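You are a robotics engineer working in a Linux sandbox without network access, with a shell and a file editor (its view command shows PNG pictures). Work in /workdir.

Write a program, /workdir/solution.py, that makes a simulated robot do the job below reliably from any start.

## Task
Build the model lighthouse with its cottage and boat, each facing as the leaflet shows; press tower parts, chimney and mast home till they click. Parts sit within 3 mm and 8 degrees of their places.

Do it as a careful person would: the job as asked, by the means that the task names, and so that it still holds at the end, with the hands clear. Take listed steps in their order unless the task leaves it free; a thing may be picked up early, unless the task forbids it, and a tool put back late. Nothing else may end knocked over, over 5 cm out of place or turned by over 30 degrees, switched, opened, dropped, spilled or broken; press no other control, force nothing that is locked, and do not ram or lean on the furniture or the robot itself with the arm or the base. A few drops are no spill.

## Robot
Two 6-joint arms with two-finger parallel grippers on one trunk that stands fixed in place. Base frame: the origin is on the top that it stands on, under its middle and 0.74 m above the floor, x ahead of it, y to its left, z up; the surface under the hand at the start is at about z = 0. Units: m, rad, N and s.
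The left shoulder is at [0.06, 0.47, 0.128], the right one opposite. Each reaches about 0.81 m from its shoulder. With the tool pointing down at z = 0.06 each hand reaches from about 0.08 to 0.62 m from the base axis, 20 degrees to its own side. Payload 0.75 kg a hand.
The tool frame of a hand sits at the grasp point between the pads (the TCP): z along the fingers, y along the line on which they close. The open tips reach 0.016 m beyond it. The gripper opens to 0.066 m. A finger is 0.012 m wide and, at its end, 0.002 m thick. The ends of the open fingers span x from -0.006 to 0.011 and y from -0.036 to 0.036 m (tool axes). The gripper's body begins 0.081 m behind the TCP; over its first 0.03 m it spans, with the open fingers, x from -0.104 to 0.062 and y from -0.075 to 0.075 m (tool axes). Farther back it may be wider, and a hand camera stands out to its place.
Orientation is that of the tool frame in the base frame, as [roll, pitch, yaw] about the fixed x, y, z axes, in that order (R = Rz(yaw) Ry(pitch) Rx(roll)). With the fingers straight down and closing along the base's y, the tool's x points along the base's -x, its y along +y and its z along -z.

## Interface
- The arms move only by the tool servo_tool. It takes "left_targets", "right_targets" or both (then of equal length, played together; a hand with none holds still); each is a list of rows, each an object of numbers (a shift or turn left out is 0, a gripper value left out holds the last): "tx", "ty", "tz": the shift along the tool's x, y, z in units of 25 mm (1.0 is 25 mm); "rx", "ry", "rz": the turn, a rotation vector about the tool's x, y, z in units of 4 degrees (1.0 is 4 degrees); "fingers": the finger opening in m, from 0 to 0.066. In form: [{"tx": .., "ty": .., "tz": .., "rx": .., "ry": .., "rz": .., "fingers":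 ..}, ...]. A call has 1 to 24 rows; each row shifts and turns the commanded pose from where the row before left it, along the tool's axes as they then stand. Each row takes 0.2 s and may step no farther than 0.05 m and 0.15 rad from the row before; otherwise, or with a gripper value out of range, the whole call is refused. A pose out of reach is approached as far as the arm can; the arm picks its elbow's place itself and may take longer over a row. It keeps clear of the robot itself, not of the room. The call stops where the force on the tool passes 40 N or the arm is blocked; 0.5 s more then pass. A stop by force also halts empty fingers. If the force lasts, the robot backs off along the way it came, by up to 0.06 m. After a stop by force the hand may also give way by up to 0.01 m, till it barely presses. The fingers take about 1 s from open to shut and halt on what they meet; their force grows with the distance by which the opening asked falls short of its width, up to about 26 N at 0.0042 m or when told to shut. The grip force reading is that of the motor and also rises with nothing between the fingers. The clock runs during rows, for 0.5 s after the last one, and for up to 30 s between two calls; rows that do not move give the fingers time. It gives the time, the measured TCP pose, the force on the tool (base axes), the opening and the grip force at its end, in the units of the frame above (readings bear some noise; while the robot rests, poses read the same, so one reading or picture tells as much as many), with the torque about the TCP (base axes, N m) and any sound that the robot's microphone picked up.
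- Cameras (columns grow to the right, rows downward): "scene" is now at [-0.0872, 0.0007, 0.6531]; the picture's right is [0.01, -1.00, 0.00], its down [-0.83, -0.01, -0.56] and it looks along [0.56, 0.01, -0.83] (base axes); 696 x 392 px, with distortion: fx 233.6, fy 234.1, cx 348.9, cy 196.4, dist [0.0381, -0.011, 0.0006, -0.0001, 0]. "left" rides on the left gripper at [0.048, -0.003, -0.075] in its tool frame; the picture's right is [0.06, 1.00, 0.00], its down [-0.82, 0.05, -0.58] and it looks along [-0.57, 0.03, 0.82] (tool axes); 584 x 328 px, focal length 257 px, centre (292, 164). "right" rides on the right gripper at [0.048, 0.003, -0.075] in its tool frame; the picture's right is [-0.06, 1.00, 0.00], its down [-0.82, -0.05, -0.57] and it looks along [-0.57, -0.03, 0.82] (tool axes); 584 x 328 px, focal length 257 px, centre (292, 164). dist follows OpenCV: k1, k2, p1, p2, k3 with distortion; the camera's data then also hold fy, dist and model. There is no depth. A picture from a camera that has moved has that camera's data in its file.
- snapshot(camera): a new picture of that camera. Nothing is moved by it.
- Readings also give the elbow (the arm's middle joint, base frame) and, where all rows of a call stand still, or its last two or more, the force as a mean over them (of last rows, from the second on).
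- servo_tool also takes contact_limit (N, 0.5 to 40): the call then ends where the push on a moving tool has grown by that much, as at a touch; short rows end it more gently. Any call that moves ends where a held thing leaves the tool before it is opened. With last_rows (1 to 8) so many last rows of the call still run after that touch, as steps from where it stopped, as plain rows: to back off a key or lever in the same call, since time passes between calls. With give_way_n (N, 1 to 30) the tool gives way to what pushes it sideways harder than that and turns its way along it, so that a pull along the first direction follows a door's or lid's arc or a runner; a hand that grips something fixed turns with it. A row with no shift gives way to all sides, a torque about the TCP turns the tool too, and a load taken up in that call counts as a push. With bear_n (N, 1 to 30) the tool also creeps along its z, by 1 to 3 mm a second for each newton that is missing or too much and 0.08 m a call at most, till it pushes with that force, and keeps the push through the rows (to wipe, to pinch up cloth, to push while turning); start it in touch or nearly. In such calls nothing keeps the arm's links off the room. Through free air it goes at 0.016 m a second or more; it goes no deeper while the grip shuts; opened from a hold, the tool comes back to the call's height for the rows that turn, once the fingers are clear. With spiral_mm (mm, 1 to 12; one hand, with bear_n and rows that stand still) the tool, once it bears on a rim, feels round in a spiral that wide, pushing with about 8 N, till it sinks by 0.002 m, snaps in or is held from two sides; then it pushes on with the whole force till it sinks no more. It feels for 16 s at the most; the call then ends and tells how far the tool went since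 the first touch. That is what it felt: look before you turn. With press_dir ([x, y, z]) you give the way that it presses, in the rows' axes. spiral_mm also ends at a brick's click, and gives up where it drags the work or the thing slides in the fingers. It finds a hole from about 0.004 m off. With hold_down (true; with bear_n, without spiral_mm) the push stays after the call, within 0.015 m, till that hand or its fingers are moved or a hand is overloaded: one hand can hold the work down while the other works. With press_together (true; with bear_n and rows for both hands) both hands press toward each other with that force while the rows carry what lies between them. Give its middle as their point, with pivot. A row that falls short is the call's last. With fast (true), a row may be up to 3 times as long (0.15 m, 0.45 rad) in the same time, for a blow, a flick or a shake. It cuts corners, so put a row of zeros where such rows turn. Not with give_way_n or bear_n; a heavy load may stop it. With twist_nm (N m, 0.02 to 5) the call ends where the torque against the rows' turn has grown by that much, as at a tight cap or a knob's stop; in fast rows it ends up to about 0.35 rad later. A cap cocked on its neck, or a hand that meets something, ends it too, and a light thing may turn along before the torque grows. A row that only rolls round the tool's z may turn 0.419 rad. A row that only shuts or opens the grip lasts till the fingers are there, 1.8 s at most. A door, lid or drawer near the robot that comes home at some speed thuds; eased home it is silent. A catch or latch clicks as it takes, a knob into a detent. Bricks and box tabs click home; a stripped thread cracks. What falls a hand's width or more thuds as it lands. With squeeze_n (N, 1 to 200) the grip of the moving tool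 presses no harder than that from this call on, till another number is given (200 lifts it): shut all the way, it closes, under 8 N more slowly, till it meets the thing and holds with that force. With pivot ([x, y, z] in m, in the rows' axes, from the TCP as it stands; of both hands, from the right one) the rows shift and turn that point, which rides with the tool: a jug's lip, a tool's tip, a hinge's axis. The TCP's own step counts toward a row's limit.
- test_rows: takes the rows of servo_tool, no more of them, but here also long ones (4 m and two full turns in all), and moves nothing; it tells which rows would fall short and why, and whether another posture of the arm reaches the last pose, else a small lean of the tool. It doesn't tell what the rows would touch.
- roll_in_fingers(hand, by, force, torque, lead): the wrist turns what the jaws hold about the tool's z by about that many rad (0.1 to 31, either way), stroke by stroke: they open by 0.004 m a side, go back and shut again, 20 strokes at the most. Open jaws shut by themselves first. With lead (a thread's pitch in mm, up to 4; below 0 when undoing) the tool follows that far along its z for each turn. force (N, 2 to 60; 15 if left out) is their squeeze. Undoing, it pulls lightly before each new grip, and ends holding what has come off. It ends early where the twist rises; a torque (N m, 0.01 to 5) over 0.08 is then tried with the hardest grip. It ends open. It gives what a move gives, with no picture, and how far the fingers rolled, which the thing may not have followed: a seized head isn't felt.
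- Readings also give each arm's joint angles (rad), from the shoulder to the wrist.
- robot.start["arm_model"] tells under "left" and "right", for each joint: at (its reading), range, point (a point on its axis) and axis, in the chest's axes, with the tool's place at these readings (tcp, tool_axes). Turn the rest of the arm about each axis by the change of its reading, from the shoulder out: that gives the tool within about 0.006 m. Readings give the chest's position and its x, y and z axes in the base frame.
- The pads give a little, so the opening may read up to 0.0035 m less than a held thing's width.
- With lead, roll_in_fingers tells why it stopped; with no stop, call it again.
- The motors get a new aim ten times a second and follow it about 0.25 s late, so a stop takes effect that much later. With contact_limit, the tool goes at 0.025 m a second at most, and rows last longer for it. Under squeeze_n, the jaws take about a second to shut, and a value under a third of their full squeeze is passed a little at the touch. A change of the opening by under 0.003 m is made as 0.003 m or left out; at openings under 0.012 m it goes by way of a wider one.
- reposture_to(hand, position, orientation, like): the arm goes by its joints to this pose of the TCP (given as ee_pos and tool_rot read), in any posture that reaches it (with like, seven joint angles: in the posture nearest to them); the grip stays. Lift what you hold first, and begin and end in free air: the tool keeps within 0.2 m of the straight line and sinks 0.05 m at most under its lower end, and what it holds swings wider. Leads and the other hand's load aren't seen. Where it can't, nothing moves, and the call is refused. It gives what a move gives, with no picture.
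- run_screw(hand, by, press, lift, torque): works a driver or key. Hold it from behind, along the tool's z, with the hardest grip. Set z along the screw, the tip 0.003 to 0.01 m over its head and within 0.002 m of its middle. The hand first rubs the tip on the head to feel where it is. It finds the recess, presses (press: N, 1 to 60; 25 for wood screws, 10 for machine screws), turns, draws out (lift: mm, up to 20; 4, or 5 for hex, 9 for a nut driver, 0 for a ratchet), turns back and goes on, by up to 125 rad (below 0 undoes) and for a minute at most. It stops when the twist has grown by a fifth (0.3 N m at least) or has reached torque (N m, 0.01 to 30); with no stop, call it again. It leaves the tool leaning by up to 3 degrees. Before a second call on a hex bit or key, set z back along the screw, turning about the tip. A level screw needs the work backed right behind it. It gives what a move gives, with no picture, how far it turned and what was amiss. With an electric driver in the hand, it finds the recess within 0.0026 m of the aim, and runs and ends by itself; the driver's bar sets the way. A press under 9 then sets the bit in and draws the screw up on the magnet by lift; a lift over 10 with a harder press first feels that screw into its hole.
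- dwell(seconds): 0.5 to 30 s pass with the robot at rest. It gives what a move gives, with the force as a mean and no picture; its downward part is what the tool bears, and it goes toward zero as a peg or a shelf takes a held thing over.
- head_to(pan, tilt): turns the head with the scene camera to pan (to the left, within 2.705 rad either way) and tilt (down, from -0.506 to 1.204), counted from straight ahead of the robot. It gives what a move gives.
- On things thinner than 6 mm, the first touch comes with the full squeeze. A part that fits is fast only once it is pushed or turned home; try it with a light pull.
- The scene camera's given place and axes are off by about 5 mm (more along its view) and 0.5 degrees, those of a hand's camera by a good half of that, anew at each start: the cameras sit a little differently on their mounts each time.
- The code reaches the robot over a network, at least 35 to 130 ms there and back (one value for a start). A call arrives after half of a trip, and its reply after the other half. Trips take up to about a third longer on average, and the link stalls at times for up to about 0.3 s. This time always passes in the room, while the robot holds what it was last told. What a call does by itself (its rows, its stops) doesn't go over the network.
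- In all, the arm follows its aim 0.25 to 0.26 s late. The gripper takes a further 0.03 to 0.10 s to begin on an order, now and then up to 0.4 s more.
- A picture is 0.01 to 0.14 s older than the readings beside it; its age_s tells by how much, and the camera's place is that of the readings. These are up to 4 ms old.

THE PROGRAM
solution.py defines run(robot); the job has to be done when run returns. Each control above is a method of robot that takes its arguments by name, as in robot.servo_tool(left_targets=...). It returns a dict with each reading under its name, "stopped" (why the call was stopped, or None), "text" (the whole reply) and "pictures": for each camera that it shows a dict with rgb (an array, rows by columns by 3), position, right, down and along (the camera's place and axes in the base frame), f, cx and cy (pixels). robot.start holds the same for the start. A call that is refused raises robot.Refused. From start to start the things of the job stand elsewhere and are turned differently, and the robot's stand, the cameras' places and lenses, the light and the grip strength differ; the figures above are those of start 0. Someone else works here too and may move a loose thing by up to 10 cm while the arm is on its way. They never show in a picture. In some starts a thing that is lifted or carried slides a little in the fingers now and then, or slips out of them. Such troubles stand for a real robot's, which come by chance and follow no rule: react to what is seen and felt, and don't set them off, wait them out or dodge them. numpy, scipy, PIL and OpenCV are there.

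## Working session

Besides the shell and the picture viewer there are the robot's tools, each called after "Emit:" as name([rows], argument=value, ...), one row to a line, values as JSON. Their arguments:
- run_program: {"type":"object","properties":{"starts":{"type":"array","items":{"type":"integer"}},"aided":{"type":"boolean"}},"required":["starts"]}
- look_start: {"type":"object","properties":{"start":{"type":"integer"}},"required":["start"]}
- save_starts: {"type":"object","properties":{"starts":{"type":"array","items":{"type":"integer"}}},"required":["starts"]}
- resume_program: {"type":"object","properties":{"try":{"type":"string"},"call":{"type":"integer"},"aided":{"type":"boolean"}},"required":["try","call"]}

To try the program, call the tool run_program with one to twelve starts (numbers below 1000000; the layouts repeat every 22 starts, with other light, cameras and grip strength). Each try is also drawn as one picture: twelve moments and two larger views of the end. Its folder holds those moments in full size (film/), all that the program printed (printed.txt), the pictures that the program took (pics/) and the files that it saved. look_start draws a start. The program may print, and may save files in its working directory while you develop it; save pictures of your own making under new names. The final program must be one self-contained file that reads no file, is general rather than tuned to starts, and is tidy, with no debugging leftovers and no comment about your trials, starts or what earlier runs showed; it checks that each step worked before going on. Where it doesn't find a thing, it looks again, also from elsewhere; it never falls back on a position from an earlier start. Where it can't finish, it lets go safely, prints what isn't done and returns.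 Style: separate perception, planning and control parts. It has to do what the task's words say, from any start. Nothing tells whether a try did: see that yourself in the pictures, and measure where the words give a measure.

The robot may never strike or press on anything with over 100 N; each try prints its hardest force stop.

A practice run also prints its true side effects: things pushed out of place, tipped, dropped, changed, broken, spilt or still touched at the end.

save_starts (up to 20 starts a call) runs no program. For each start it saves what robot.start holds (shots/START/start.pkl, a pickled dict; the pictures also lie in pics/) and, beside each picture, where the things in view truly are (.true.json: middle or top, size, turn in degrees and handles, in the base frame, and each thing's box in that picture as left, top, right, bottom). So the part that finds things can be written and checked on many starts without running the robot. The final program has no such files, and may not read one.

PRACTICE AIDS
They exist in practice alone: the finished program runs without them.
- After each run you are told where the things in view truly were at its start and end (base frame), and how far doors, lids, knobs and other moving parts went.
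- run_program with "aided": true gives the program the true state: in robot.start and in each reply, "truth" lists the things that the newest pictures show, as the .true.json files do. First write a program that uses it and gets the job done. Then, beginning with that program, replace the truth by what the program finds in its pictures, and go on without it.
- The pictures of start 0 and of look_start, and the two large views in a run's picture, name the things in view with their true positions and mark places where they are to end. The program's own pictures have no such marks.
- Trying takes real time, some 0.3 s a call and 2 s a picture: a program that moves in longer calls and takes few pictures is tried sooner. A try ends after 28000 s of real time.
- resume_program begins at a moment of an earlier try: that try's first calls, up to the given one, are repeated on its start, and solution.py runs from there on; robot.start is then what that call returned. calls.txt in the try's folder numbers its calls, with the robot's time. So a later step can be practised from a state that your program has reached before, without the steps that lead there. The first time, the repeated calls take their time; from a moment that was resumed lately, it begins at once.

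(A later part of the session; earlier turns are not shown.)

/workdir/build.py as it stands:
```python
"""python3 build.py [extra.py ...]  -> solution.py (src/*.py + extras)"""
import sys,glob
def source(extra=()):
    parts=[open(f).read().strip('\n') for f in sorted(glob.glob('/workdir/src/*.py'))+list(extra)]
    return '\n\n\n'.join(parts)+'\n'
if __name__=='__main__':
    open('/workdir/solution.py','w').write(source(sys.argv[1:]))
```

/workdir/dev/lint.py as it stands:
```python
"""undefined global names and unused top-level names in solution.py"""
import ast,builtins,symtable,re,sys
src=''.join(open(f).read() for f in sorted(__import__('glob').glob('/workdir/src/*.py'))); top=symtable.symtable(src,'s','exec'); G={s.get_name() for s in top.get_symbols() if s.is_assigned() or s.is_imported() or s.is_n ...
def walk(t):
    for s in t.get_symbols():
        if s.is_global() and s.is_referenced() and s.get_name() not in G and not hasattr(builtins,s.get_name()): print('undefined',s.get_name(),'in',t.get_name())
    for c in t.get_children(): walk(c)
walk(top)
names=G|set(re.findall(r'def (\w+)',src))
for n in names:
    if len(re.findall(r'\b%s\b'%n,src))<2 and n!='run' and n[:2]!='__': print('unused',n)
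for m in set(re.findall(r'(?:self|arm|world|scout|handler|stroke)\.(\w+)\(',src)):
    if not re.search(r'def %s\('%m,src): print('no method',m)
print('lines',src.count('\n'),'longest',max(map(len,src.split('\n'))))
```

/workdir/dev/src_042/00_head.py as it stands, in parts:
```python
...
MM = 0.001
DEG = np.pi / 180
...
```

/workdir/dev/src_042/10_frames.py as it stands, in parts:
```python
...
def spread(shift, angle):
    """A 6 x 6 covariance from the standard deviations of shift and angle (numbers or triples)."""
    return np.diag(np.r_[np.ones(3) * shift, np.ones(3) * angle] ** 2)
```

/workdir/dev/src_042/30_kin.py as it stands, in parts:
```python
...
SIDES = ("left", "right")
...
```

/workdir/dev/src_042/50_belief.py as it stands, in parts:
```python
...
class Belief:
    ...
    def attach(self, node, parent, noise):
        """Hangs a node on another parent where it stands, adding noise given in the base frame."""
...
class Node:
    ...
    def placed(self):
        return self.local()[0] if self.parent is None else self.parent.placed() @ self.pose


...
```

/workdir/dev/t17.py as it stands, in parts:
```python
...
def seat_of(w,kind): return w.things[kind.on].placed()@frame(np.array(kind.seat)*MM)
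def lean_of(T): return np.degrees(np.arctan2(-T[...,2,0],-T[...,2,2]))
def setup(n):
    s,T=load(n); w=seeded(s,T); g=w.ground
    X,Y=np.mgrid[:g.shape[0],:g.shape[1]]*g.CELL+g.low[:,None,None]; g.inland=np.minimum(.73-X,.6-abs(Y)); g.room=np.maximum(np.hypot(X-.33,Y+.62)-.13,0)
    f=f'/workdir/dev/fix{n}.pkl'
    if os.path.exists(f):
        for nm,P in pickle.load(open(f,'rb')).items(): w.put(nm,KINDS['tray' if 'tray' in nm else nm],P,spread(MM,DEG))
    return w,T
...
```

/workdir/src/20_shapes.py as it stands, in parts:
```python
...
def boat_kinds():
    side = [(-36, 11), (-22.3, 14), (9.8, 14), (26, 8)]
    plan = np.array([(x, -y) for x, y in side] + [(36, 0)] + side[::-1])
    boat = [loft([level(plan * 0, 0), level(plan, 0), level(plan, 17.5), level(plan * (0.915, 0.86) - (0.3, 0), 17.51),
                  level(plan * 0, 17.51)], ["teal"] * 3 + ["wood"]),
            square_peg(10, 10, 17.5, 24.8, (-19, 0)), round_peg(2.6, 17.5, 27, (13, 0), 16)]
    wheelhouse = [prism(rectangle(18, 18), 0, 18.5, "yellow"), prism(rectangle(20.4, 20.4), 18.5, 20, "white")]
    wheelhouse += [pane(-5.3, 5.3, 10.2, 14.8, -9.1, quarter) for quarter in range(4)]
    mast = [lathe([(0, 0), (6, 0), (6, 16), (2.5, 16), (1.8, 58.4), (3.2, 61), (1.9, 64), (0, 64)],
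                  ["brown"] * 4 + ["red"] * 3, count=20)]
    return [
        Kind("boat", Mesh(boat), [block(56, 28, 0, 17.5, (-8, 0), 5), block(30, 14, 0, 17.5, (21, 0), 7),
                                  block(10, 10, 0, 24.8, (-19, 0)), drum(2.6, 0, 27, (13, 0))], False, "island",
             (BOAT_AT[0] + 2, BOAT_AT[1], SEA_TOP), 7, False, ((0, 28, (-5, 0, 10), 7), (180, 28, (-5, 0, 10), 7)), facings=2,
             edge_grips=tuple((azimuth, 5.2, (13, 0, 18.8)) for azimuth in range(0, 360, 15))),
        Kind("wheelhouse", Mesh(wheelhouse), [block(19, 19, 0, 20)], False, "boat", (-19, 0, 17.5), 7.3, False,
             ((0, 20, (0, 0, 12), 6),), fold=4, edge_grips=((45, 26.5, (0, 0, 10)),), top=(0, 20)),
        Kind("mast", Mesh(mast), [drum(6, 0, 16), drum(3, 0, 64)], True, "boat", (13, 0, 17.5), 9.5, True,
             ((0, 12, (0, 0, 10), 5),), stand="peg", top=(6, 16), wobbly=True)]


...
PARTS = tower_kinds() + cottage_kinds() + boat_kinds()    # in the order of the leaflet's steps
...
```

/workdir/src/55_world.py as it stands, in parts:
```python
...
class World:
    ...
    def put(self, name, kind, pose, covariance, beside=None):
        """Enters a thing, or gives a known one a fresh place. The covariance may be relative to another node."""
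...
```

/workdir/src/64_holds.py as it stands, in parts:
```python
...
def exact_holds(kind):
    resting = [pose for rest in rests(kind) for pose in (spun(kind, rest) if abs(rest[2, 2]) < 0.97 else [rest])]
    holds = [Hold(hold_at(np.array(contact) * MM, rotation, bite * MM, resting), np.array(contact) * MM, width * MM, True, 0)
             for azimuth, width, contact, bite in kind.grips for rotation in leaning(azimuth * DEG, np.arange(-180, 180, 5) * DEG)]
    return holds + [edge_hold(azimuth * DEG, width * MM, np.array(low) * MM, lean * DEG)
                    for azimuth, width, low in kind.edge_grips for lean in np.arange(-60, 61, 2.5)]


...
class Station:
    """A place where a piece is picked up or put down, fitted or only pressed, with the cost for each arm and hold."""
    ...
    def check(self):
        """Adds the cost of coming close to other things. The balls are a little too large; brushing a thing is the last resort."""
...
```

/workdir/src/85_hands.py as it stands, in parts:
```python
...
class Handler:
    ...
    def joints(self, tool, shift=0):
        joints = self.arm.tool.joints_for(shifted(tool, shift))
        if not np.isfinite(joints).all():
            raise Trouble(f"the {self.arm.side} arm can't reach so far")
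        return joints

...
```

```bash
cd /workdir; export OMP_NUM_THREADS=1 OPENBLAS_NUM_THREADS=1; python3 build.py; python3 dev/lint.py; cd dev; cat t17.py; (ALL=1 timeout 570 python3 t16.py 0 1 2 3 4 5 6 7 8 9 10 > /tmp/a.txt 2>&1 &  ALL=1 timeout 570 python3 t16.py 11 12 13 14 15 16 17 18 19 20 21 > /tmp/b.txt 2>&1; wait); cat /tmp/a.txt /tmp/b.txt
```

```text
lines 2897 longest 145
from pal import *
def seat_of(w,kind): return w.things[kind.on].placed()@frame(np.array(kind.seat)*MM)
def lean_of(T): return np.degrees(np.arctan2(-T[...,2,0],-T[...,2,2]))
def setup(n):
    s,T=load(n); w=seeded(s,T); g=w.ground
    X,Y=np.mgrid[:g.shape[0],:g.shape[1]]*g.CELL+g.low[:,None,None]; g.inland=np.minimum(.73-X,.6-abs(Y)); g.room=np.maximum(np.hypot(X-.33,Y+.62)-.13,0)
    f=f'/workdir/dev/fix{n}.pkl'
    if os.path.exists(f):
        for nm,P in pickle.load(open(f,'rb')).items(): w.put(nm,KINDS['tray' if 'tray' in nm else nm],P,spread(MM,DEG))
    return w,T
if __name__=='__main__':
  for a in sys.argv[1:]:
    n,name=a.split(':'); w,T=setup(int(n))
    for k in PARTS:
        seat=seat_of(w,k)
        if k.name==name: break
        w.put(k.name,k,seat,spread(MM,DEG))
    th=w.things[name]; H=exact_holds(k)+pinches(k,th.placed()); out=a
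    for st in (Station(w,th,H,th.placed()),Station(w,th,H,seat,True)):
        out+='\n   '+('seat' if st.fitting else 'from')+str(st.poses[0][:3,3])
        for ph in range(2):
            for side in SIDES:
                c=st.costs[side]; ok=np.isfinite(c)
                if ok.any(): i=c.argmin(); out+=' %s %s n%d best %.0f lean %d az %d;'%('chk' if ph else 'ik',side[0],ok.sum(),c[i],lean_of(st.tools[i]),np.degrees(heading(st.tools[i]))+180)
            if not ph: st.check()
    print(out)
0 foot R20 | widered R20 | wideite R20 | narrred R25 | narrite R30 | gall R30 | beac R35 | glas R35 | dome R35 | cott L25 | roof L30 | chim LL20 | boat L45 | whee L50 | mast L25
1 foot R15 | widered R20 | wideite R25 | narrred R25 | narrite R30 | gall R30 | beac R35 | glas R35 | dome R35 | cott L30 | roof L25 | chim LL40 27s | boat L25 | whee L30 | mast L25
2 foot R15 | widered R20 | wideite R20 | narrred R20 | narrite R20 | gall R25 | beac R30 | glas R30 | dome R30 | cott L30 e0.70 | roof L35 | chim L50 | boat L55 e0.63 | whee L60 e0.61 r1.1 | mast L30
3 foot R20 | widered R20 | wideite R20 | narrred R25 | narrite R25 | gall R30 | beac R30 | glas R35 | dome R35 | cott L20 | roof L30 | chim L45 | boat LL50 53s | whee L50 e0.67 | mast L30
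4 foot R25 | widered R30 | wideite R30 | narrred R35 | narrite R35 | gall R40 | beac R40 | glas R45 | dome R45 | cott LR40 21s | roof lR40 20s | chim *LlL50 46s | boat LL'35 127s | whee LR25 | mast L30 e0.56
5 foot R15 | widered R20 | wideite R20 | narrred R25 | narrite R30 | gall R30 | beac R35 | glas R35 | dome R35 | cott L30 | roof L30 | chim LL40 25s | boat L35 e0.63 | whee L45 | mast L25
6 foot R20 | widered R25 | wideite R30 | narrred R30 | narrite R35 | gall R40 | beac R40 | glas R45 | dome R45 | cott L20 | roof L20 | chim L45 | boat L35 | whee L35 | mast L20
7 foot R20 | widered R20 | wideite R25 | narrred R20 | narrite R25 | gall R30 | beac R30 | glas R35 | dome R35 | cott L25 | roof L25 | chim lL45 26s | boat L25 | whee L30 | mast L20
8 foot R30 | widered R35 | wideite R35 | narrred R40 | narrite R45 | gall R45 | beac R50 | glas R55 | dome R50 | cott LL45 | roof L45 | chim L60 r1.2 | boat L-10 | whee L20 | mast L30
9 foot R20 | widered R20 | wideite R25 | narrred R25 | narrite R30 | gall R30 | beac R35 | glas R40 | dome R35 | cott L35 | roof LL35 | chim lL45 20s | boat LR'40 25s | whee LR'35 33s | mast LR30 e0.56 11s
11 foot R15 | widered R20 | wideite R20 | narrred R25 | narrite R25 | gall R30 | beac R30 | glas R35 | dome R35 | cott L25 | roof L35 | chim L55 r1.2 | boat L45 e0.66 | whee L50 e0.66 | mast L30
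12 foot R15 | widered R20 | wideite R20 | narrred R25 | narrite R30 | gall R30 | beac R35 | glas R35 | dome R35 | cott L30 | roof L30 | chim L60 r-1.5 | boat LL45 28s | whee L45 | mast L25
13 foot R25 | widered R30 | wideite R30 | narrred R35 | narrite R40 | gall R40 | beac R40 | glas R45 | dome R45 | cott LR40 | roof LR45 | chim lR50 | boat LR'28 42s | whee LR25 | mast LR25
14 foot R15 | widered R20 | wideite R25 | narrred R25 | narrite R30 | gall R30 | beac R35 | glas R35 | dome R35 | cott L35 | roof L30 | chim L60 r1.4 | boat LL40 41s | whee L45 | mast L25
15 foot R20 | widered R20 | wideite R30 | narrred R25 | narrite R30 | gall R35 | beac R35 | glas R40 | dome R40 | cott LR35 | roof L55 e0.61 | chim lL45 20s | boat L'45 | whee L'45 e0.61 | mast L40
16 foot R15 | widered R20 | wideite R20 | narrred R20 | narrite R20 | gall R25 | beac R25 | glas R30 | dome R30 | cott (53 e0.62)lR20 | roof L30 | chim L45 | boat LL40 50s | whee L40 | mast L30
17 foot R25 | widered R25 | wideite R30 | narrred R35 | narrite R35 | gall R40 | beac R40 | glas R45 | dome R45 | cott LR30 | roof L55 e0.64 | chim lR40 11s | boat LR20 42s | whee L45 | mast L30 e0.62
18 foot R40 | widered R40 | wideite R45 | narrred R45 | narrite R50 | gall R55 | beac R55 | glas R60 | dome R55 | cott L25 | roof L40 | chim L60 r-1.5 | boat L0 | whee L20 | mast L20
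19 foot R15 | widered R20 | wideite R20 | narrred R25 | narrite R25 | gall R30 | beac R30 | glas R35 | dome R35 | cott L30 | roof L30 | chim (47 e0.65)lL40 18s | boat LL'30 41s | whee L'35 | mast L30
20 foot R20 | widered R25 | wideite R30 | narrred R30 | narrite R35 | gall R35 | beac R40 | glas R40 | dome R40 | cott L35 | roof L35 | chim L60 r1.3 | boat LR'43 21s | whee LR'38 | mast LR55 e0.62 9s
21 foot R15 | widered R20 | wideite R20 | narrred R25 | narrite R25 | gall R30 | beac R30 | glas R35 | dome R35 | cott LL25 | roof L25 | chim lR45 19s | boat L30 | whee L30 | mast L25
```

```bash
cd /workdir/dev; export OMP_NUM_THREADS=1 OPENBLAS_NUM_THREADS=1; cat > t100.py <<'E'
from t17 import *
for n in map(int,sys.argv[1:]):
    w,T=setup(n); name='wheelhouse'
    for k in PARTS:
        seat=seat_of(w,k)
        if k.name==name: break
        w.belief.attach(w.put(k.name,k,seat,spread(MM,DEG)),w.things[k.on],spread(0,0)); w.things[k.name].home=True
    th=w.things[name]; H=exact_holds(k); out=str(n)+' island yaw %d'%np.degrees(np.arctan2(seat[1,0],seat[0,0]))
    for st in (Station(w,th,H,th.placed()),Station(w,th,H,seat,True)):
        out+='\n   '+('seat' if st.fitting else 'from')+str(st.poses[0][:3,3].round(3))
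        edge=np.array([h.cost>0 for h in H])[st.hold]
        for ph in range(2):
            for side in SIDES:
              for e in (0,1):
                c=np.where(edge==e,st.costs[side],np.inf); ok=np.isfinite(c)
                if ok.any(): i=c.argmin(); out+='\n        %s %s %s n%d best %.1f lean %d az %d q %s;'%('chk' if ph else 'ik',side[0],'edge' if e else 'face',ok.sum(),c[i],lean_of(st.tools[i]),np.degrees(np.arctan2(st.tools[i][1,2],st.tools[i][0,2])),st.joints[side][0,i].round(2))
            if not ph: st.check()
    print(out)
E
python3 t100.py 9 15 19 20; ALL=1 timeout 300 python3 t16.py 10; cd ..; grep -l "wheelhouse.*w26\|wheelhouse.* 26" runs/*/log.txt | head -30; grep -h "== .* pick wheelhouse" runs/*/log.txt | head -5
```

```text
9 island yaw 14
   from[0.632 0.236 0.004]
        ik l face n37 best 0.0 lean 25 az 6 q [ 0.47  0.8   1.07 -0.3   0.93  0.73];
        ik l edge n52 best 4.0 lean 22 az -38 q [ 0.35  0.79  1.06  0.15  0.93 -0.38];
        chk l face n33 best 0.1 lean 25 az 6 q [ 0.47  0.8   1.07 -0.3   0.93  0.73];
        chk l edge n38 best 4.0 lean 22 az -38 q [ 0.35  0.79  1.06  0.15  0.93 -0.38];
   seat[ 0.57  -0.049  0.034]
        ik l face n6 best 2.2 lean 59 az -76 q [ 0.63  1.04  0.79  1.05  0.69 -1.33];
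        ik l edge n16 best 5.2 lean 50 az -31 q [ 0.86  0.96  0.82 -0.47  0.57  0.62];
        ik r face n16 best 0.3 lean 35 az 14 q [ 0.78  0.84  0.95 -0.4   0.85  0.73];
        ik r edge n31 best 4.2 lean 32 az 58 q [ 0.62  0.84  0.91  0.28  0.88 -0.53];
        chk r face n2 best 26.1 lean 25 az 14 q [ 0.75  1.    0.59 -0.23  1.18  0.56];
        chk r edge n31 best 4.2 lean 32 az 58 q [ 0.62  0.84  0.91  0.28  0.88 -0.53];
15 island yaw 90
   from[0.492 0.232 0.004]
        ik l face n68 best 0.0 lean 20 az -22 q [ 0.52  0.41  1.75 -0.08  0.64  0.19];
        ik l edge n150 best 4.1 lean 17 az -67 q [ 0.42  0.46  1.63  0.28  0.85 -0.91];
        chk l face n62 best 0.0 lean 20 az -22 q [ 0.52  0.41  1.75 -0.08  0.64  0.19];
        chk l edge n144 best 4.1 lean 17 az -67 q [ 0.42  0.46  1.63  0.28  0.85 -0.91];
   seat[ 0.613 -0.015  0.034]
        ik l edge n10 best 5.5 lean 50 az -45 q [ 0.7   0.97  0.8   0.13  0.5  -0.17];
        ik r face n5 best 2.8 lean 59 az 0 q [ 0.89  1.09  0.68 -1.06  0.88  1.39];
        ik r edge n16 best 4.8 lean 45 az 44 q [ 0.66  0.92  0.85  0.15  0.6  -0.21];
        chk l edge n6 best 8.3 lean 45 az -45 q [ 0.7   1.04  0.61  0.09  0.7  -0.13];
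19 island yaw 82
   from[0.67  0.264 0.004]
        ik l face n32 best 0.2 lean 35 az -58 q [ 0.19  0.88  0.98  0.56  0.92 -1.08];
        ik l edge n20 best 4.0 lean 27 az -13 q [ 0.34  0.82  1.02 -0.07  0.83  0.15];
        chk l face n16 best 0.2 lean 35 az -58 q [ 0.19  0.88  0.98  0.56  0.92 -1.08];
        chk l edge n20 best 4.0 lean 27 az -13 q [ 0.34  0.82  1.02 -0.07  0.83  0.15];
   seat[0.57  0.021 0.034]
        ik l face n14 best 0.7 lean 45 az -8 q [ 0.87  0.9   0.92 -0.7   0.82  1.09];
        ik l edge n24 best 4.3 lean 37 az -53 q [ 0.68  0.84  0.94  0.23  0.73 -0.37];
        ik r face n7 best 2.0 lean 54 az 82 q [ 0.58  1.04  0.74  0.94  0.87 -1.3 ];
        ik r edge n17 best 4.7 lean 42 az 36 q [ 0.8   0.91  0.85 -0.17  0.65  0.24];
        chk l face n7 best 8.6 lean -40 az -8 q [ 0.86  0.92  0.84 -0.57  0.9  -2.18];
        chk l edge n20 best 4.7 lean 35 az -53 q [ 0.68  0.87  0.87  0.19  0.81 -0.33];
20 island yaw 12
   from[0.587 0.302 0.004]
        ik l face n59 best 0.0 lean 20 az -13 q [ 0.32  0.58  1.44 -0.05  0.77  0.12];
        ik l edge n111 best 4.1 lean 17 az -58 q [ 0.23  0.65  1.29  0.26  0.99 -0.9 ];
        chk l face n56 best 0.0 lean 20 az -13 q [ 0.32  0.58  1.44 -0.05  0.77  0.12];
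        chk l edge n105 best 4.1 lean 17 az -58 q [ 0.23  0.65  1.29  0.26  0.99 -0.9 ];
   seat[ 0.579 -0.035  0.034]
        ik l face n6 best 2.4 lean 59 az -78 q [ 0.6   1.06  0.75  1.06  0.76 -1.35];
        ik l edge n18 best 5.1 lean 47 az -33 q [ 0.82  0.95  0.81 -0.33  0.59  0.45];
        ik r face n14 best 0.5 lean 40 az 12 q [ 0.81  0.88  0.9  -0.52  0.82  0.86];
        ik r edge n28 best 4.3 lean 37 az 56 q [ 0.63  0.85  0.93  0.32  0.77 -0.53];
        chk r edge n28 best 4.3 lean 37 az 56 q [ 0.63  0.85  0.93  0.32  0.77 -0.53];
10 foot R20 | widered R20 | wideite R25 | narrred R25 | narrite R25 | gall R30 | beac R30 | glas R35 | dome R35 | cott LL30 | roof LL30 | chim lL45 21s | boat LL45 52s | whee L45 | mast L30
runs/039_start63/log.txt
runs/039_start64/log.txt
runs/042_start75/log.txt
runs/042_start81/log.txt
runs/042_start86/log.txt
runs/043_start81/log.txt
== 1155 pick wheelhouse left exact w20 lean 35 at [0.639 0.37  0.026] q [ 0.17  0.59  1.53  0.05  0.45 -0.23]
== 878 pick wheelhouse left exact w27 lean 35 at [0.476 0.327 0.028] q [ 0.56  0.32  1.98 -0.84  0.77  1.77]
== 1422 pick wheelhouse left exact w20 lean 50 at [0.599 0.27  0.024] q [ 0.57  0.72  1.43 -1.06  0.9   1.77]
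== 1157 pick wheelhouse left exact w20 lean 55 at [0.611 0.243 0.024] q [ 0.08  1.1   0.72  1.02  1.52 -1.78]
== 1218 pick wheelhouse left exact w20 lean -26 at [0.456 0.327 0.022] q [ 0.43  0.62  1.42 -0.2   1.53 -0.52]
```

```bash
cd /workdir; grep -H "== .* pick wheelhouse.*w2[67]" runs/*/log.txt | cut -c1-150; for r in $(grep -l "== .* pick wheelhouse.*w2[67]" runs/*/log.txt); do d=$(dirname $r); d=$(basename $d); python3 dev/sm.py $d | grep -i "^#\|wheelhouse" | cut -c1-260; done
```

```text
runs/029_start2/log.txt:== 878 pick wheelhouse left exact w27 lean 35 at [0.476 0.327 0.028] q [ 0.56  0.32  1.98 -0.84  0.77  1.77]
runs/037_start17/log.txt:== 1859 pick wheelhouse left exact w27 lean 30 at [0.552 0.324 0.028] q [ 0.11  0.61  1.44  0.6   1.05 -1.71]
runs/037_start19/log.txt:== 1321 pick wheelhouse left exact w27 lean 35 at [0.671 0.266 0.028] q [ 0.36  0.78  1.17 -0.2   0.61  0.3 ]
runs/037_start19/log.txt:== 1349 pick wheelhouse left exact w27 lean 35 at [0.648 0.349 0.028] q [ 0.23  0.63  1.46 -0.15  0.47  0.2 ]
runs/037_start20/log.txt:== 1640 pick wheelhouse right exact w27 lean 35 at [0.388 0.107 0.024] q [ 1.14  0.87  1.01 -0.34  0.67  0.49]
runs/037_start9/log.txt:== 1378 pick wheelhouse right exact w27 lean 35 at [ 0.36  -0.028  0.024] q [ 0.78  0.57  1.58  0.78  0.8  -1.54]
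runs/037_start9/log.txt:== 1412 pick wheelhouse right exact w27 lean 45 at [ 0.362 -0.029  0.023] q [ 0.72  0.59  1.64  1.07  0.82 -1.84]
runs/038_start15/log.txt:== 1254 pick wheelhouse left exact w27 lean 45 at [0.491 0.236 0.027] q [ 0.3   0.43  1.92  1.16  0.64 -1.86]
runs/038_start2/log.txt:== 1051 pick wheelhouse left exact w27 lean 35 at [0.475 0.325 0.028] q [ 0.56  0.33  1.98 -0.84  0.76  1.78]
runs/038_start20/log.txt:== 1632 pick wheelhouse right exact w27 lean 35 at [0.387 0.106 0.024] q [ 1.14  0.87  1.01 -0.35  0.68  0.51]
runs/038_start31/log.txt:== 1220 pick wheelhouse right exact w27 lean 35 at [0.365 0.117 0.024] q [ 1.04  0.87  1.01  0.27  0.68 -0.44]
runs/039_start63/log.txt:== 1115 pick wheelhouse left exact w26 lean 35 at [0.671 0.264 0.032] q [ 0.36  0.76  1.18 -0.18  0.61  0.25]
runs/039_start64/log.txt:== 1353 pick wheelhouse right exact w26 lean 35 at [0.387 0.107 0.028] q [ 1.15  0.87  1.   -0.35  0.69  0.52]
runs/042_start75/log.txt:== 1149 pick wheelhouse right exact w26 lean 35 at [ 0.363 -0.032  0.028] q [ 0.78  0.57  1.55  0.76  0.84 -1.55]
runs/042_start75/log.txt:== 1176 pick wheelhouse right exact w26 lean 35 at [ 0.363 -0.032  0.028] q [ 0.78  0.57  1.56  0.76  0.82 -1.54]
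runs/042_start81/log.txt:== 1205 pick wheelhouse left exact w26 lean 48 at [0.495 0.244 0.031] q [ 0.28  0.43  1.93  1.22  0.67 -1.94]
runs/042_start86/log.txt:== 1308 pick wheelhouse right exact w26 lean 37 at [0.379 0.125 0.028] q [ 1.06  0.94  0.88  0.21  0.68 -0.41]
runs/043_start81/log.txt:== 1242 pick wheelhouse left pinch w27 lean 56 at [0.61  0.019 0.055] q [ 0.54  1.18  0.47  0.81  0.99 -1.19]
runs/043_start81/log.txt:== 1300 pick wheelhouse left exact w26 lean 45 at [0.689 0.294 0.048] q [ 0.4   0.75  1.23 -0.72  0.53  0.97]
runs/043_start81/log.txt:== 1411 pick wheelhouse left exact w26 lean 47 at [ 0.418 -0.063  0.027] q [ 0.82  0.94  0.95  0.8   0.99 -1.45]
runs/043_start81/log.txt:== 1525 pick wheelhouse left exact w26 lean 47 at [ 0.417 -0.064  0.027] q [ 0.82  0.94  0.96  0.8   0.98 -1.44]
runs/043_start81/log.txt:== 1589 pick wheelhouse left exact w26 lean 47 at [0.547 0.165 0.031] q [ 0.85  0.78  1.27 -1.03  1.08  1.79]
# 029_start2
  878 wheelhouse L35 > 35 x1 p9  [-0.1 -0.0 -0.2 | -0.9 -0.8 -0.7]
# 037_start17
  1859 wheelhouse L30 > 29 x1 p9 
  1911 inspect wheelhouse   True [0.0 -0.4 -0.2 | 0.3 -0.7 -0.2] [0.0 -0.4 -0.2 | 0.3 -0.7 -0.2]
# 037_start19
  1321 wheelhouse L35   wheel@1330:.00! [T1330 the wheelhouse isn't where it was]
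  1337 search ['wheelhouse']  
  1346 examine wheelhouse   0.76 True err[-3.5 1.3 -0.9] yaw 1 tilt 0/0
  1349 wheelhouse L35 > 35 x1 p9 
  1400 inspect wheelhouse   True [0.5 -0.2 0.2 | -1.5 0.1 -1.3] [0.5 -0.2 0.2 | -1.5 0.1 -1.3]
# 037_start20
  1586 wheelhouse L20 > DOWN 20  
  1636 examine wheelhouse   0.70 True err[-1.9 1.0 -1.4] yaw 91 tilt 0/0
  1640 wheelhouse R35 > 35 x1 p9 
  1701 inspect wheelhouse   True [0.2 -0.0 0.4 | 1.2 -0.9 1.1] [0.2 -0.0 0.4 | 1.2 -0.9 1.1]
  1823 inspect wheelhouse   True [0.5 0.2 2.4 | 1.8 -12.6 -1.5] NOSIT[0.5 0.2 2.4 | 1.8 -12.6 -1.5] [T1831 no arm can bring the wheelhouse to its place]
  1831 inspect wheelhouse   True [0.2 0.1 2.4 | 1.3 -12.2 -1.5] NOSIT[0.2 0.1 2.4 | 1.3 -12.2 -1.5] [T1841 no arm can bring the wheelhouse to its place]
  1841 inspect wheelhouse   True [0.2 0.1 2.3 | 1.8 -12.1 -1.2] NOSIT[0.2 0.1 2.3 | 1.8 -12.1 -1.2] [T1851 no arm can bring the wheelhouse to its place]
  1851 inspect wheelhouse   True [0.2 0.2 2.5 | 1.7 -12.5 -1.1] NOSIT[0.2 0.2 2.5 | 1.7 -12.5 -1.1] [T1861 no arm can bring the wheelhouse to its place]
  1861 inspect wheelhouse   True [0.3 0.1 2.5 | 1.6 -12.5 -1.1] NOSIT[0.3 0.1 2.5 | 1.6 -12.5 -1.1] [T1871 no arm can bring the wheelhouse to its place]
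  1871 inspect wheelhouse   True [0.3 0.2 2.5 | 1.7 -12.6 -1.2] NOSIT[0.3 0.2 2.5 | 1.7 -12.6 -1.2] [T1881 no arm can bring the wheelhouse to its place]
  1881 inspect wheelhouse   True [0.3 0.1 2.6 | 1.4 -12.4 -1.3] NOSIT[0.3 0.1 2.6 | 1.4 -12.4 -1.3] [T1891 no arm can bring the wheelhouse to its place]
  1891 inspect wheelhouse   True [0.1 0.1 2.5 | 1.6 -12.1 -1.0] NOSIT[0.1 0.1 2.5 | 1.6 -12.1 -1.0] [T1901 no arm can bring the wheelhouse to its place]
  1901 inspect wheelhouse   True [0.3 0.1 2.5 | 1.6 -12.3 -1.2] NOSIT[0.3 0.1 2.5 | 1.6 -12.3 -1.2] [T1911 no arm can bring the wheelhouse to its place]
  1911 inspect wheelhouse   True [0.3 0.1 2.4 | 2.1 -12.3 -1.0] NOSIT[0.3 0.1 2.4 | 2.1 -12.3 -1.0] [T1921 no arm can bring the wheelhouse to its place]
  1921 inspect wheelhouse   True [0.2 0.1 2.6 | 1.7 -12.3 -0.9] NOSIT[0.2 0.1 2.6 | 1.7 -12.3 -0.9] [T1931 no arm can bring the wheelhouse to its place]
  1931 inspect wheelhouse   True [0.2 0.1 2.5 | 1.6 -12.0 -1.1] NOSIT[0.2 0.1 2.5 | 1.6 -12.0 -1.1] [T1941 no arm can bring the wheelhouse to its place]
  1941 inspect wheelhouse   True [0.1 0.1 2.5 | 1.5 -12.1 -1.3] NOSIT[0.1 0.1 2.5 | 1.5 -12.1 -1.3] [T1951 no arm can bring the wheelhouse to its place]
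  1951 inspect wheelhouse   True [0.2 0.1 2.5 | 1.8 -12.2 -1.1] NOSIT[0.2 0.1 2.5 | 1.8 -12.2 -1.1] [T1961 no arm can bring the wheelhouse to its place]
  1961 inspect wheelhouse   True [0.3 0.0 2.5 | 1.7 -12.3 -1.0] NOSIT[0.3 0.0 2.5 | 1.7 -12.3 -1.0] [T1971 no arm can bring the wheelhouse to its place]
  1971 inspect wheelhouse   True [0.3 0.1 2.5 | 1.6 -12.2 -0.8] NOSIT[0.3 0.1 2.5 | 1.6 -12.2 -0.8] [T1981 no arm can bring the wheelhouse to its place]
  1981 inspect wheelhouse   True [0.2 0.1 2.5 | 1.6 -12.0 -1.0] NOSIT[0.2 0.1 2.5 | 1.6 -12.0 -1.0] [T1991 no arm can bring the wheelhouse to its place]
# 037_start9
  1326 wheelhouse L20 pinch > DOWN 20  
  1374 examine wheelhouse   0.76 True err[-0.7 -0.8 -1.2] yaw -180 tilt 0/0
  1378 wheelhouse R35   [T1401 stopped in row 2 (right hand): the force on the tool passed its limit ]
  1408 examine wheelhouse   0.60 True err[-0.3 1.4 -1.2] yaw -178 tilt 0/0
  1412 wheelhouse R45 > 45 x1 p9 
  1462 inspect wheelhouse   True [0.3 0.1 0.1 | 1.5 -1.1 1.3] [0.3 0.1 0.1 | 1.5 -1.1 1.3]
# 038_start15
  1199 inspect boat   True [0.1 1.1 0.5 | -0.6 -0.6 0.8] [0.1 1.1 0.5 | -0.6 -0.6 0.8] [T1206 no arm can bring the wheelhouse to its place]
  1206 examine wheelhouse   0.77 True err[-1.3 1.4 -1.0] yaw 0 tilt 0/0 [T1209 no arm can bring the wheelhouse to its place]
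  1209 examine wheelhouse   0.74 True err[-1.5 1.7 -1.0] yaw -90 tilt 0/0 [T1212 no arm can bring the wheelhouse to its place]
  1212 examine wheelhouse   0.76 True err[-1.4 1.5 -1.0] yaw -90 tilt 0/0 [T1215 no arm can bring the wheelhouse to its place]
  1215 examine wheelhouse   0.75 True err[-1.4 1.7 -1.0] yaw -0 tilt 0/0 [T1218 no arm can bring the wheelhouse to its place]
  1218 examine wheelhouse   0.76 True err[-1.6 1.7 -1.0] yaw 0 tilt 0/0 [T1221 no arm can bring the wheelhouse to its place]
  1221 examine wheelhouse   0.74 True err[-1.3 1.5 -1.0] yaw 0 tilt 0/0 [T1224 no arm can bring the wheelhouse to its place]
  1224 examine wheelhouse   0.74 True err[-1.8 1.5 -1.0] yaw 0 tilt 0/0 [T1227 no arm can bring the wheelhouse to its place]
  1227 examine wheelhouse   0.76 True err[-1.4 1.4 -1.0] yaw 0 tilt 0/0 [T1230 no arm can bring the wheelhouse to its place]
  1230 examine wheelhouse   0.76 True err[-1.7 1.7 -1.0] yaw -90 tilt 0/0 [T1233 no arm can bring the wheelhouse to its place]
  1233 examine wheelhouse   0.78 True err[-1.3 1.6 -0.9] yaw 0 tilt 0/0 [T1236 no arm can bring the wheelhouse to its place]
  1236 examine wheelhouse   0.76 True err[-1.4 1.6 -1.0] yaw -90 tilt 0/0 [T1239 no arm can bring the wheelhouse to its place]
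  1239 examine wheelhouse   0.77 True err[-1.4 1.7 -0.9] yaw -90 tilt 0/0 [T1242 no arm can bring the wheelhouse to its place]
  1242 examine wheelhouse   0.76 True err[-1.3 1.4 -1.0] yaw 0 tilt 0/0 [T1245 no arm can bring the wheelhouse to its place]
  1245 examine wheelhouse   0.75 True err[-1.3 1.3 -0.9] yaw 1 tilt 0/0 [T1248 no arm can bring the wheelhouse to its place]
  1248 examine wheelhouse   0.75 True err[-1.5 1.5 -1.0] yaw 1 tilt 0/0 [T1251 no arm can bring the wheelhouse to its place]
  1251 examine wheelhouse   0.78 True err[-1.6 1.6 -0.9] yaw 0 tilt 0/0
  1254 wheelhouse L45 > DOWN 45  
  1305 examine wheelhouse   0.69 True err[-0.9 0.2 -0.9] yaw 0 tilt 0/0 [T1311 no arm can bring the wheelhouse to its place]
  1311 examine wheelhouse   0.68 True err[-0.8 -0.1 -0.9] yaw 0 tilt 0/0 [T1314 no arm can bring the wheelhouse to its place]
  1314 examine wheelhouse   0.66 True err[-0.9 0.1 -1.0] yaw 1 tilt 0/0 [T1317 no arm can bring the wheelhouse to its place]
# 038_start2
  1051 wheelhouse L35 > 35 x1 p9 
  1102 inspect wheelhouse   True [-0.7 0.4 0.2 | -1.5 0.2 0.0] [-0.7 0.4 0.2 | -1.5 0.2 0.0]
# 038_start20
  1580 wheelhouse L20 > DOWN 20  
  1628 examine wheelhouse   0.71 True err[-0.7 2.4 -1.9] yaw 89 tilt 0/0
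  1632 wheelhouse R35 > 35 x1 p9 
  1689 inspect wheelhouse   True [-0.2 -0.4 0.6 | 0.8 -0.8 1.1] [-0.2 -0.4 0.6 | 0.8 -0.8 1.1]
# 038_start20
  1580 wheelhouse L20 > DOWN 20  
  1628 examine wheelhouse   0.71 True err[-0.7 2.4 -1.9] yaw 89 tilt 0/0
  1632 wheelhouse R35 > 35 x1 p9 
  1689 inspect wheelhouse   True [-0.2 -0.4 0.6 | 0.8 -0.8 1.1] [-0.2 -0.4 0.6 | 0.8 -0.8 1.1]
# 038_start31
  1111 wheelhouse L25 > DOWN 25  
  1159 examine wheelhouse   0.63 True err[0.9 2.5 -1.5] yaw -91 tilt 0/0
  1163 wheelhouse L15 > DOWN 15  
  1216 examine wheelhouse   0.74 True err[0.6 3.6 -1.8] yaw -91 tilt 0/0
  1220 wheelhouse R35 > 35 x4 p9  boat@1255:.39 boat@1260:.37 boat@1263:.39 boat@1306:.39
  1320 inspect wheelhouse   True [0.4 0.5 0.6 | 1.6 -0.3 0.7] [0.4 0.5 0.6 | 1.6 -0.3 0.7]
# 039_start63
  1115 wheelhouse L35 > 35 x1 p9 
  1173 inspect wheelhouse   True [-0.4 0.1 0.1 | -0.4 0.7 -0.5] [-0.4 0.1 0.1 | -0.4 0.7 -0.5]
# 039_start64
  1298 wheelhouse L20 > DOWN 20  
  1349 examine wheelhouse   0.70 True err[0.2 1.8 -1.3] yaw 90 tilt 0/0
  1353 wheelhouse R35 > 34 x1 p9 
  1414 inspect wheelhouse   True [-0.2 -0.4 0.5 | 0.6 -0.8 0.8] [-0.2 -0.4 0.5 | 0.6 -0.8 0.8]
# 042_start75
  1091 wheelhouse L20 pinch > DOWN 20  
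  1145 examine wheelhouse   0.67 True
  1149 wheelhouse R35   islan@1164:.33 [T1165 something is in the way of the right hand]
  1172 examine wheelhouse   0.83 True
  1176 wheelhouse R35 > 35 x3 p9 
  1243 inspect wheelhouse   True [0.3 0.4 0.4 | 0.8 -0.3 0.2] [0.3 0.4 0.4 | 0.8 -0.3 0.2]
# 042_start81
  1205 wheelhouse L48 > 47 x0 p0  [T1231 stopped in row 14 (left hand): the held thing left the tool; the comma]
  1233 search ['wheelhouse']  
  1242 examine wheelhouse   0.23 0.46 True [T1262 no arm can bring the wheelhouse to its place]
  1262 examine wheelhouse   0.24 0.47 True [T1271 no arm can bring the wheelhouse to its place]
  1271 examine wheelhouse   0.20 0.61 True [T1280 no arm can bring the wheelhouse to its place]
  1280 examine wheelhouse   0.22 0.31 False
  1295 search ['wheelhouse']  
  1305 examine wheelhouse   0.24 0.54 True [T1321 no arm can bring the wheelhouse to its place]
  1321 examine wheelhouse   0.30 0.47 True [T1331 no arm can bring the wheelhouse to its place]
  1331 examine wheelhouse   0.79 0.53 True
  1352 wheelhouse L47 pinch   boat@1356:.37 wheel@1356:.10 [T1359 the left arm can't reach so far]
  1366 examine wheelhouse   0.20 0.35 False
  1382 search ['wheelhouse']  
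  1390 examine wheelhouse   0.06 0.01 False
  1404 examine wheelhouse   0.55 0.55 True [T1410 no arm can bring the wheelhouse to its place]
  1410 examine wheelhouse   0.45 0.65 True [T1430 no arm can bring the wheelhouse to its place]
  1430 examine wheelhouse   0.84 0.74 True [T1442 no arm can bring the wheelhouse to its place]
  1442 examine wheelhouse   0.73 0.75 True [T1460 no arm can bring the wheelhouse to its place]
  1460 examine wheelhouse   0.88 0.87 True [T1478 no arm can bring the wheelhouse to its place]
  1478 examine wheelhouse   0.79 0.74 True [T1496 no arm can bring the wheelhouse to its place]
  1496 examine wheelhouse   0.84 0.84 True [T1514 no arm can bring the wheelhouse to its place]
  1514 examine wheelhouse   0.74 0.75 True [T1532 no arm can bring the wheelhouse to its place]
  1532 examine wheelhouse   0.85 0.85 True [T1550 no arm can bring the wheelhouse to its place]
  1550 examine wheelhouse   0.72 0.75 True [T1568 no arm can bring the wheelhouse to its place]
  1568 examine wheelhouse   0.87 0.88 True [T1586 no arm can bring the wheelhouse to its place]
  1586 examine wheelhouse   0.71 0.74 True [T1604 no arm can bring the wheelhouse to its place]
  1604 examine wheelhouse   0.85 0.87 True [T1622 no arm can bring the wheelhouse to its place]
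# 042_start86
  1252 wheelhouse L20 > DOWN 20  
  1304 examine wheelhouse   0.79 True
  1308 wheelhouse R37 > 37 x1 p9 
  1368 inspect wheelhouse   True [-0.3 0.1 0.5 | 1.6 -0.8 1.2] [-0.3 0.1 0.5 | 1.6 -0.8 1.2]
# 043_start81
  1233 search ['wheelhouse']  
  1238 examine wheelhouse   0.72 True
  1242 wheelhouse L56 pinch > DOWN 56  
  1293 examine wheelhouse   0.45 0.73 True
  1300 wheelhouse L45 > DOWN 45  
  1352 examine wheelhouse   0.75 True
  1358 wheelhouse R20 > DOWN 20  
  1407 examine wheelhouse   0.75 True
  1411 wheelhouse L47   [T1441 the fingers no longer hold the wheelhouse properly]
  1444 set_down wheelhouse left exact w26 lean 50  
  1466 examine wheelhouse   0.75 True
  1472 wheelhouse R15 > DOWN 15  
  1521 examine wheelhouse   0.75 True
  1525 wheelhouse L47 > 47 x0 p0  [T1559 the fingers no longer hold the wheelhouse properly]
  1562 set_down wheelhouse left exact w26 lean 62  
  1585 examine wheelhouse   0.79 True
  1589 wheelhouse L47 > 47 x0 p0  boat@1619:.12! [T1619 the boat isn't where it was]
  1622 set_down wheelhouse left exact w26 lean 47  
```

```bash
cd /workdir; cat dev/x_trace.py; cat src/10_frames.py | sed -n 1,70p
```

```text
# tracing wrapper round the real program: log.txt (details), short prints, overlay pictures v###.jpg, checkpoints ck####.pkl
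exec(open('/workdir/dev/aid.py').read())
import sys,pickle,time,traceback,os,io
LOG=open('log.txt','w',buffering=1)
def log(*a): print(*a,file=LOG)
CAP=globals().get('CAP',1700); CAP_S=globals().get('CAP_S',4000); T0=time.time(); RESUME=globals().get('RESUME'); HOOK=globals().get('HOOK'); FIX=globals().get('FIX')
class Spy:
    def __init__(s,robot):
        s.robot,s.start,s.Refused,s.truth,s.n,s.log=robot,robot.start,robot.Refused,{},0,[]; s.see(robot.start)
    def see(s,r):
        for t in r.get('truth') or []:
            if t['name'] in TRUE: s.truth[TRUE[t['name']]]=dict(t,n=s.n)
    def __getattr__(s,name):
        def call(**kw):
            if s.n>CAP or time.time()-T0>CAP_S: raise SystemError('dev cap')
            try: r=getattr(s.robot,name)(**kw)
            except s.Refused as e: log('REFUSED',s.n,name,e); s.log.append((name,kw,None)); raise
            s.n+=1; s.see(r); s.log.append((name,kw,{k:v for k,v in r.items() if k!='text'} if KEEP else None))
            if r.get('stopped') or r.get('heard'): log('  !!',s.n,(r.get('stopped') or '')[:150],r.get('heard',''))
            return r
        return call
KEEP=True; SPY=None
class Pk(pickle.Pickler):
    def persistent_id(s,o):
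        if isinstance(o,Kind): return 'kind:'+o.name
        if isinstance(o,Spy): return 'robot:'
        if isinstance(o,type) and globals().get(o.__name__) is o and o.__name__ not in('Counter','Rotation'): return 'class:'+o.__name__
class Upk(pickle.Unpickler):
    def persistent_load(s,p):
        a,b=p.split(':'); return KINDS[b] if a=='kind' else SPY if a=='robot' else globals()[b]
JOB=[]
def checkpoint(job):
    JOB[:]=[job]
    with open('ck%04d.pkl'%SPY.n,'wb') as f: Pk(f).dump(job)
def short(n): return n if ' ' not in n else ''.join(x[0] for x in n.split())
def wrap_method(cls,name,before=None,after=None):
    f=getattr(cls,name)
    def g(self,*a,**k):
        if before: before(self,*a,**k)
        r=f(self,*a,**k)
        if after: after(self,r,*a,**k)
        return r
    setattr(cls,name,g)
def true_rel(w,name):
    """error of the estimate, judged from the island"""
    T=SPY.truth
    if name not in T or T[name]['n']!=SPY.n or 'island' not in T: return ''
    k=KINDS[name]; P=inverse(w.things['island'].placed())@w.things[name].placed(); Q=inverse(true_pose(T['island']))
    e=apply(P,k.mesh.middle)-apply(Q,T[name]['centre'])
    if isinstance(w.things[name].parent,Tool) and k.on!='island' and k.on in T and T[k.on]['n']==SPY.n and w.things[k.on].home:
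        e=e-(apply(inverse(w.things['island'].placed()),w.things[k.on].middle())-apply(Q,T[k.on]['centre']))
    return ' err[%s]'%' '.join('%.1f'%v for v in true_pose(T['island'])[:3,:3]@e/MM)+(' yaw %.0f'%np.degrees(wrap(heading(P)-heading(Q)-T[name]['yaw']*DEG)))*(not k.round)+' tilt %d/%.0f'%(T[name]['tilt'],np.degrees(np.arccos(np.clip(P[2,2],-1,1))))
FOCUS=[None]
def after_look(s,shot,arm,things,shifted=()):
    w=s.world; f=FOCUS[0]
    log('  look',SPY.n,arm.side[0],' '.join('%s %.2f%s'%(short(k)[:5],v,'!'*(w.things[k] in shot.absent)) for k,v in shot.qualities.items()),true_rel(w,f.name) if f is not None and not f.lost else '')
    B=w.bodies(); cv2.imwrite('v%04d.jpg'%SPY.n,label(draw(shot.view,B,[i for i,t in enumerate(w.present()) if t.name in shot.qualities],s=1.5),'%d %s'%(SPY.n,f.name if f else '')),[1,88])
wrap_method(Scout,'look',after=after_look)
def state(arm,tag):
    r=arm.reply; s=arm.side; f=FOCUS[0]; w=arm.world; x=''
    if f is not None and f.parent is arm.tool and w.knows(f.kind.on):
        m=w.misfit(f); d=m[:3]/MM
        if norm(d)<60: x=' rel[%.1f %.1f %.1f] tilt %.1f'%(*d,norm(m[3:5])/DEG)
    h=JOB[0].handler if JOB else None
    if isinstance(h,Presser) and norm(h.miss())<.03: x=' rel[%.1f %.1f %.1f]'%tuple(h.miss()/MM)
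    log('   ',SPY.n,tag,'e[%.1f %.1f %.1f]'%tuple(arm.error()/MM),'lag',' '.join('%d'%v for v in (arm.commanded()-arm.tool.joints)*1e3),'F %.0f %.0f %.0f'%tuple(r[s+'_contact_force']),'op %.1f'%(r[s+'_opening']/MM),x)
wrap_method(Arm,'creep',after=lambda a,r,*x,**k:state(a,'creep' if k.get('upright',True) else 'lower'))
wrap_method(Arm,'command_to',after=lambda a,r,*x:state(a,'cmd') if sys._getframe(2).f_code.co_name not in('creep','send') else 0)
wrap_method(Arm,'grip',after=lambda a,r,*x:state(a,'grip'))
wrap_method(Arm,'travel',after=lambda a,r,*x:state(a,'travel'))
def begin(tag):
    def f(h,*a):
        FOCUS[0]=h.thing; m=h.move; T=(m.source if tag=='pick' else m.target)@m.hold.tool
        log('==',SPY.n,tag,h.thing.name,m.side,'top' if isinstance(h,Presser) else 'exact' if m.hold.exact else 'pinch','w%.0f'%(m.hold.width/MM),'lean %.0f'%np.degrees(np.arctan2(-T[2,0],-T[2,2])),'at',T[:3,3].round(3),'q',h.arm.tool.joints_for(T).round(2))
    return f
for nm in('grasp','fit','set_down'): wrap_method(Handler,nm,before=begin('pick' if nm=='grasp' else nm))
wrap_method(Handler,'back_off',before=lambda h:log('==',SPY.n,'back off'))
wrap_method(Handler,'press',after=lambda h,r,*a:log('  pressed',h.miss()/MM))
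wrap_method(World,'sits',after=lambda w,r,t,*a:0 if a else log('  sits',t.name,r,six(w.misfit(t))))
wrap_method(Scout,'accept',before=lambda s,t:log('  accept',six(s.world.misfit(t)),'owed',s.world.undone(t)))
def ins(s,t): FOCUS[0]=t; log('==',SPY.n,'inspect',t.name)
wrap_method(Scout,'inspect',before=ins,after=lambda s,r,t:log('  examined',t.examined,six(s.world.misfit(t))))
wrap_method(Stroke,'push',after=lambda s,r,f,b,*a:state(s.arm,('press%d' if sys._getframe(2).f_code.co_name=='press' else 'lower%d')%f))
wrap_method(Stroke,'lift',after=lambda s,r,f:state(s.arm,'lift'))
def ex(s,t,*a): FOCUS[0]=t; log('==',SPY.n,'examine',t.name,t.middle().round(3))
wrap_method(Scout,'examine',before=ex,after=lambda s,r,t,*a:log('  examined',t.examined,true_rel(s.world,t.name) if t.examined else ''))
def se(s,*a):
    m=[k.name for k in PARTS if not s.world.knows(k.name)]
    if m: log('==',SPY.n,'search',m)
wrap_method(Scout,'search',before=se)
wrap_method(Scout,'survey_table',before=lambda s:log('==',SPY.n,'survey_table'))
wrap_method(Job,'step',before=lambda j,k:checkpoint(j))
wrap_method(Job,'press_again',before=lambda j,t:log('==',SPY.n,'press again',t.name))
wrap_method(Scout,'review',before=lambda s:log('==',SPY.n,'review'))
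_identify=identify
def identify(*a):
    r=_identify(*a); log('  identified',' '.join('%s %.2f'%(short(t.name),v) for t,v in r.items())); return r
_recognise=recognise
def recognise(w,v,t,p):
    r=_recognise(w,v,t,p); log('  recognised %.2f'%r,not t.lost); return r
_facings=facings
def facings(*a):
    P,sc=_facings(*a); far=np.abs(wrap((np.arange(len(sc))-sc.argmax())*2*np.pi/len(sc)))>.22; log('  facings best',sc.argmax(),'margin %.0f'%-sc[far].max()); return P,sc
_init=Trouble.__init__
def init(self,*a): _init(self,*a); log('TROUBLE',SPY.n,str(self)[:200])
Trouble.__init__=init
if RESUME:
    def _resume(job,robot):
        job.__dict__.update(Upk(open('/workdir/runs/%s/ck%04d.pkl'%RESUME,'rb')).load().__dict__); SPY.n=RESUME[1]; job.prepare=lambda:job.__dict__.pop('prepare'); FIX and FIX(job)
    Job.__init__=_resume
if HOOK: HOOK()
_run=run
def run(robot):
    global SPY,T0
    SPY=Spy(robot); t=T0=time.time()
    try: _run(SPY)
    except Exception: log(traceback.format_exc()); print(traceback.format_exc()[-300:])
    finally:
        print('calls',SPY.n,'real %.0f'%(time.time()-t))
        if KEEP:
            b=pickle.dumps((SPY.start,SPY.log))
            for i in range(0,len(b),35000000): open('log.pk%02d'%(i//35000000),'wb').write(b[i:i+35000000])
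# ======================================================================================
# Geometry: frames
# ======================================================================================

def turn(axis, angle):
    """Rotation matrices about the x (0), y (1) or z (2) axis."""
    angle = np.asarray(angle, float)
    i, j = (axis + 1) % 3, (axis + 2) % 3
    out = np.zeros(angle.shape + (3, 3))
    out[..., axis, axis] = 1
    out[..., i, i] = out[..., j, j] = np.cos(angle)
    out[..., j, i] = np.sin(angle)
    out[..., i, j] = -out[..., j, i]
    return out


def frame(position=(0, 0, 0), rotation=np.eye(3)):
    position = np.asarray(position, float)
    out = np.zeros(np.broadcast_shapes(position.shape[:-1], rotation.shape[:-2]) + (4, 4))
    out[..., :3, :3], out[..., :3, 3], out[..., 3, 3] = rotation, position, 1
    return out


def inverse(pose):
    back = np.swapaxes(pose[..., :3, :3], -1, -2)
    return frame(-(back @ pose[..., :3, 3:])[..., 0], back)


def apply(pose, points):
    return np.asarray(points, float) @ np.swapaxes(pose[..., :3, :3], -1, -2) + (
        pose[:3, 3] if pose.ndim == 2 else pose[..., None, :3, 3])


def shifted(pose, shift):
    return frame(pose[..., :3, 3] + shift, pose[..., :3, :3])


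def nudge(pose, step):
    """The pose shifted by step[:3] and turned about its own origin by the rotation vector step[3:]."""
    return frame(pose[:3, 3] + step[:3], cv2.Rodrigues(np.array(step[3:], float))[0] @ pose[:3, :3])


def difference(goal, pose):
    """The step that nudges pose to goal."""
    return np.r_[goal[:3, 3] - pose[:3, 3], Rotation.from_matrix(goal[:3, :3] @ pose[:3, :3].T).as_rotvec()]


def lever(offset):
    """Carries a small step of a rigid body over to a point of it that lies at offset."""
    x, y, z = offset
    out = np.eye(6)
    out[:3, 3:] = [[0, z, -y], [-z, 0, x], [y, -x, 0]]
    return out


def norm(vectors):
    return np.linalg.norm(vectors, axis=-1)


def unit(vectors):
    return vectors / np.maximum(norm(vectors)[..., None], 1e-12)


def surprise(step, covariance):
    return step @ np.linalg.solve(covariance, step)


def spread(shift, angle):
    """A 6 x 6 covariance from the standard deviations of shift and angle (numbers or triples)."""
    return np.diag(np.r_[np.ones(3) * shift, np.ones(3) * angle] ** 2)
```

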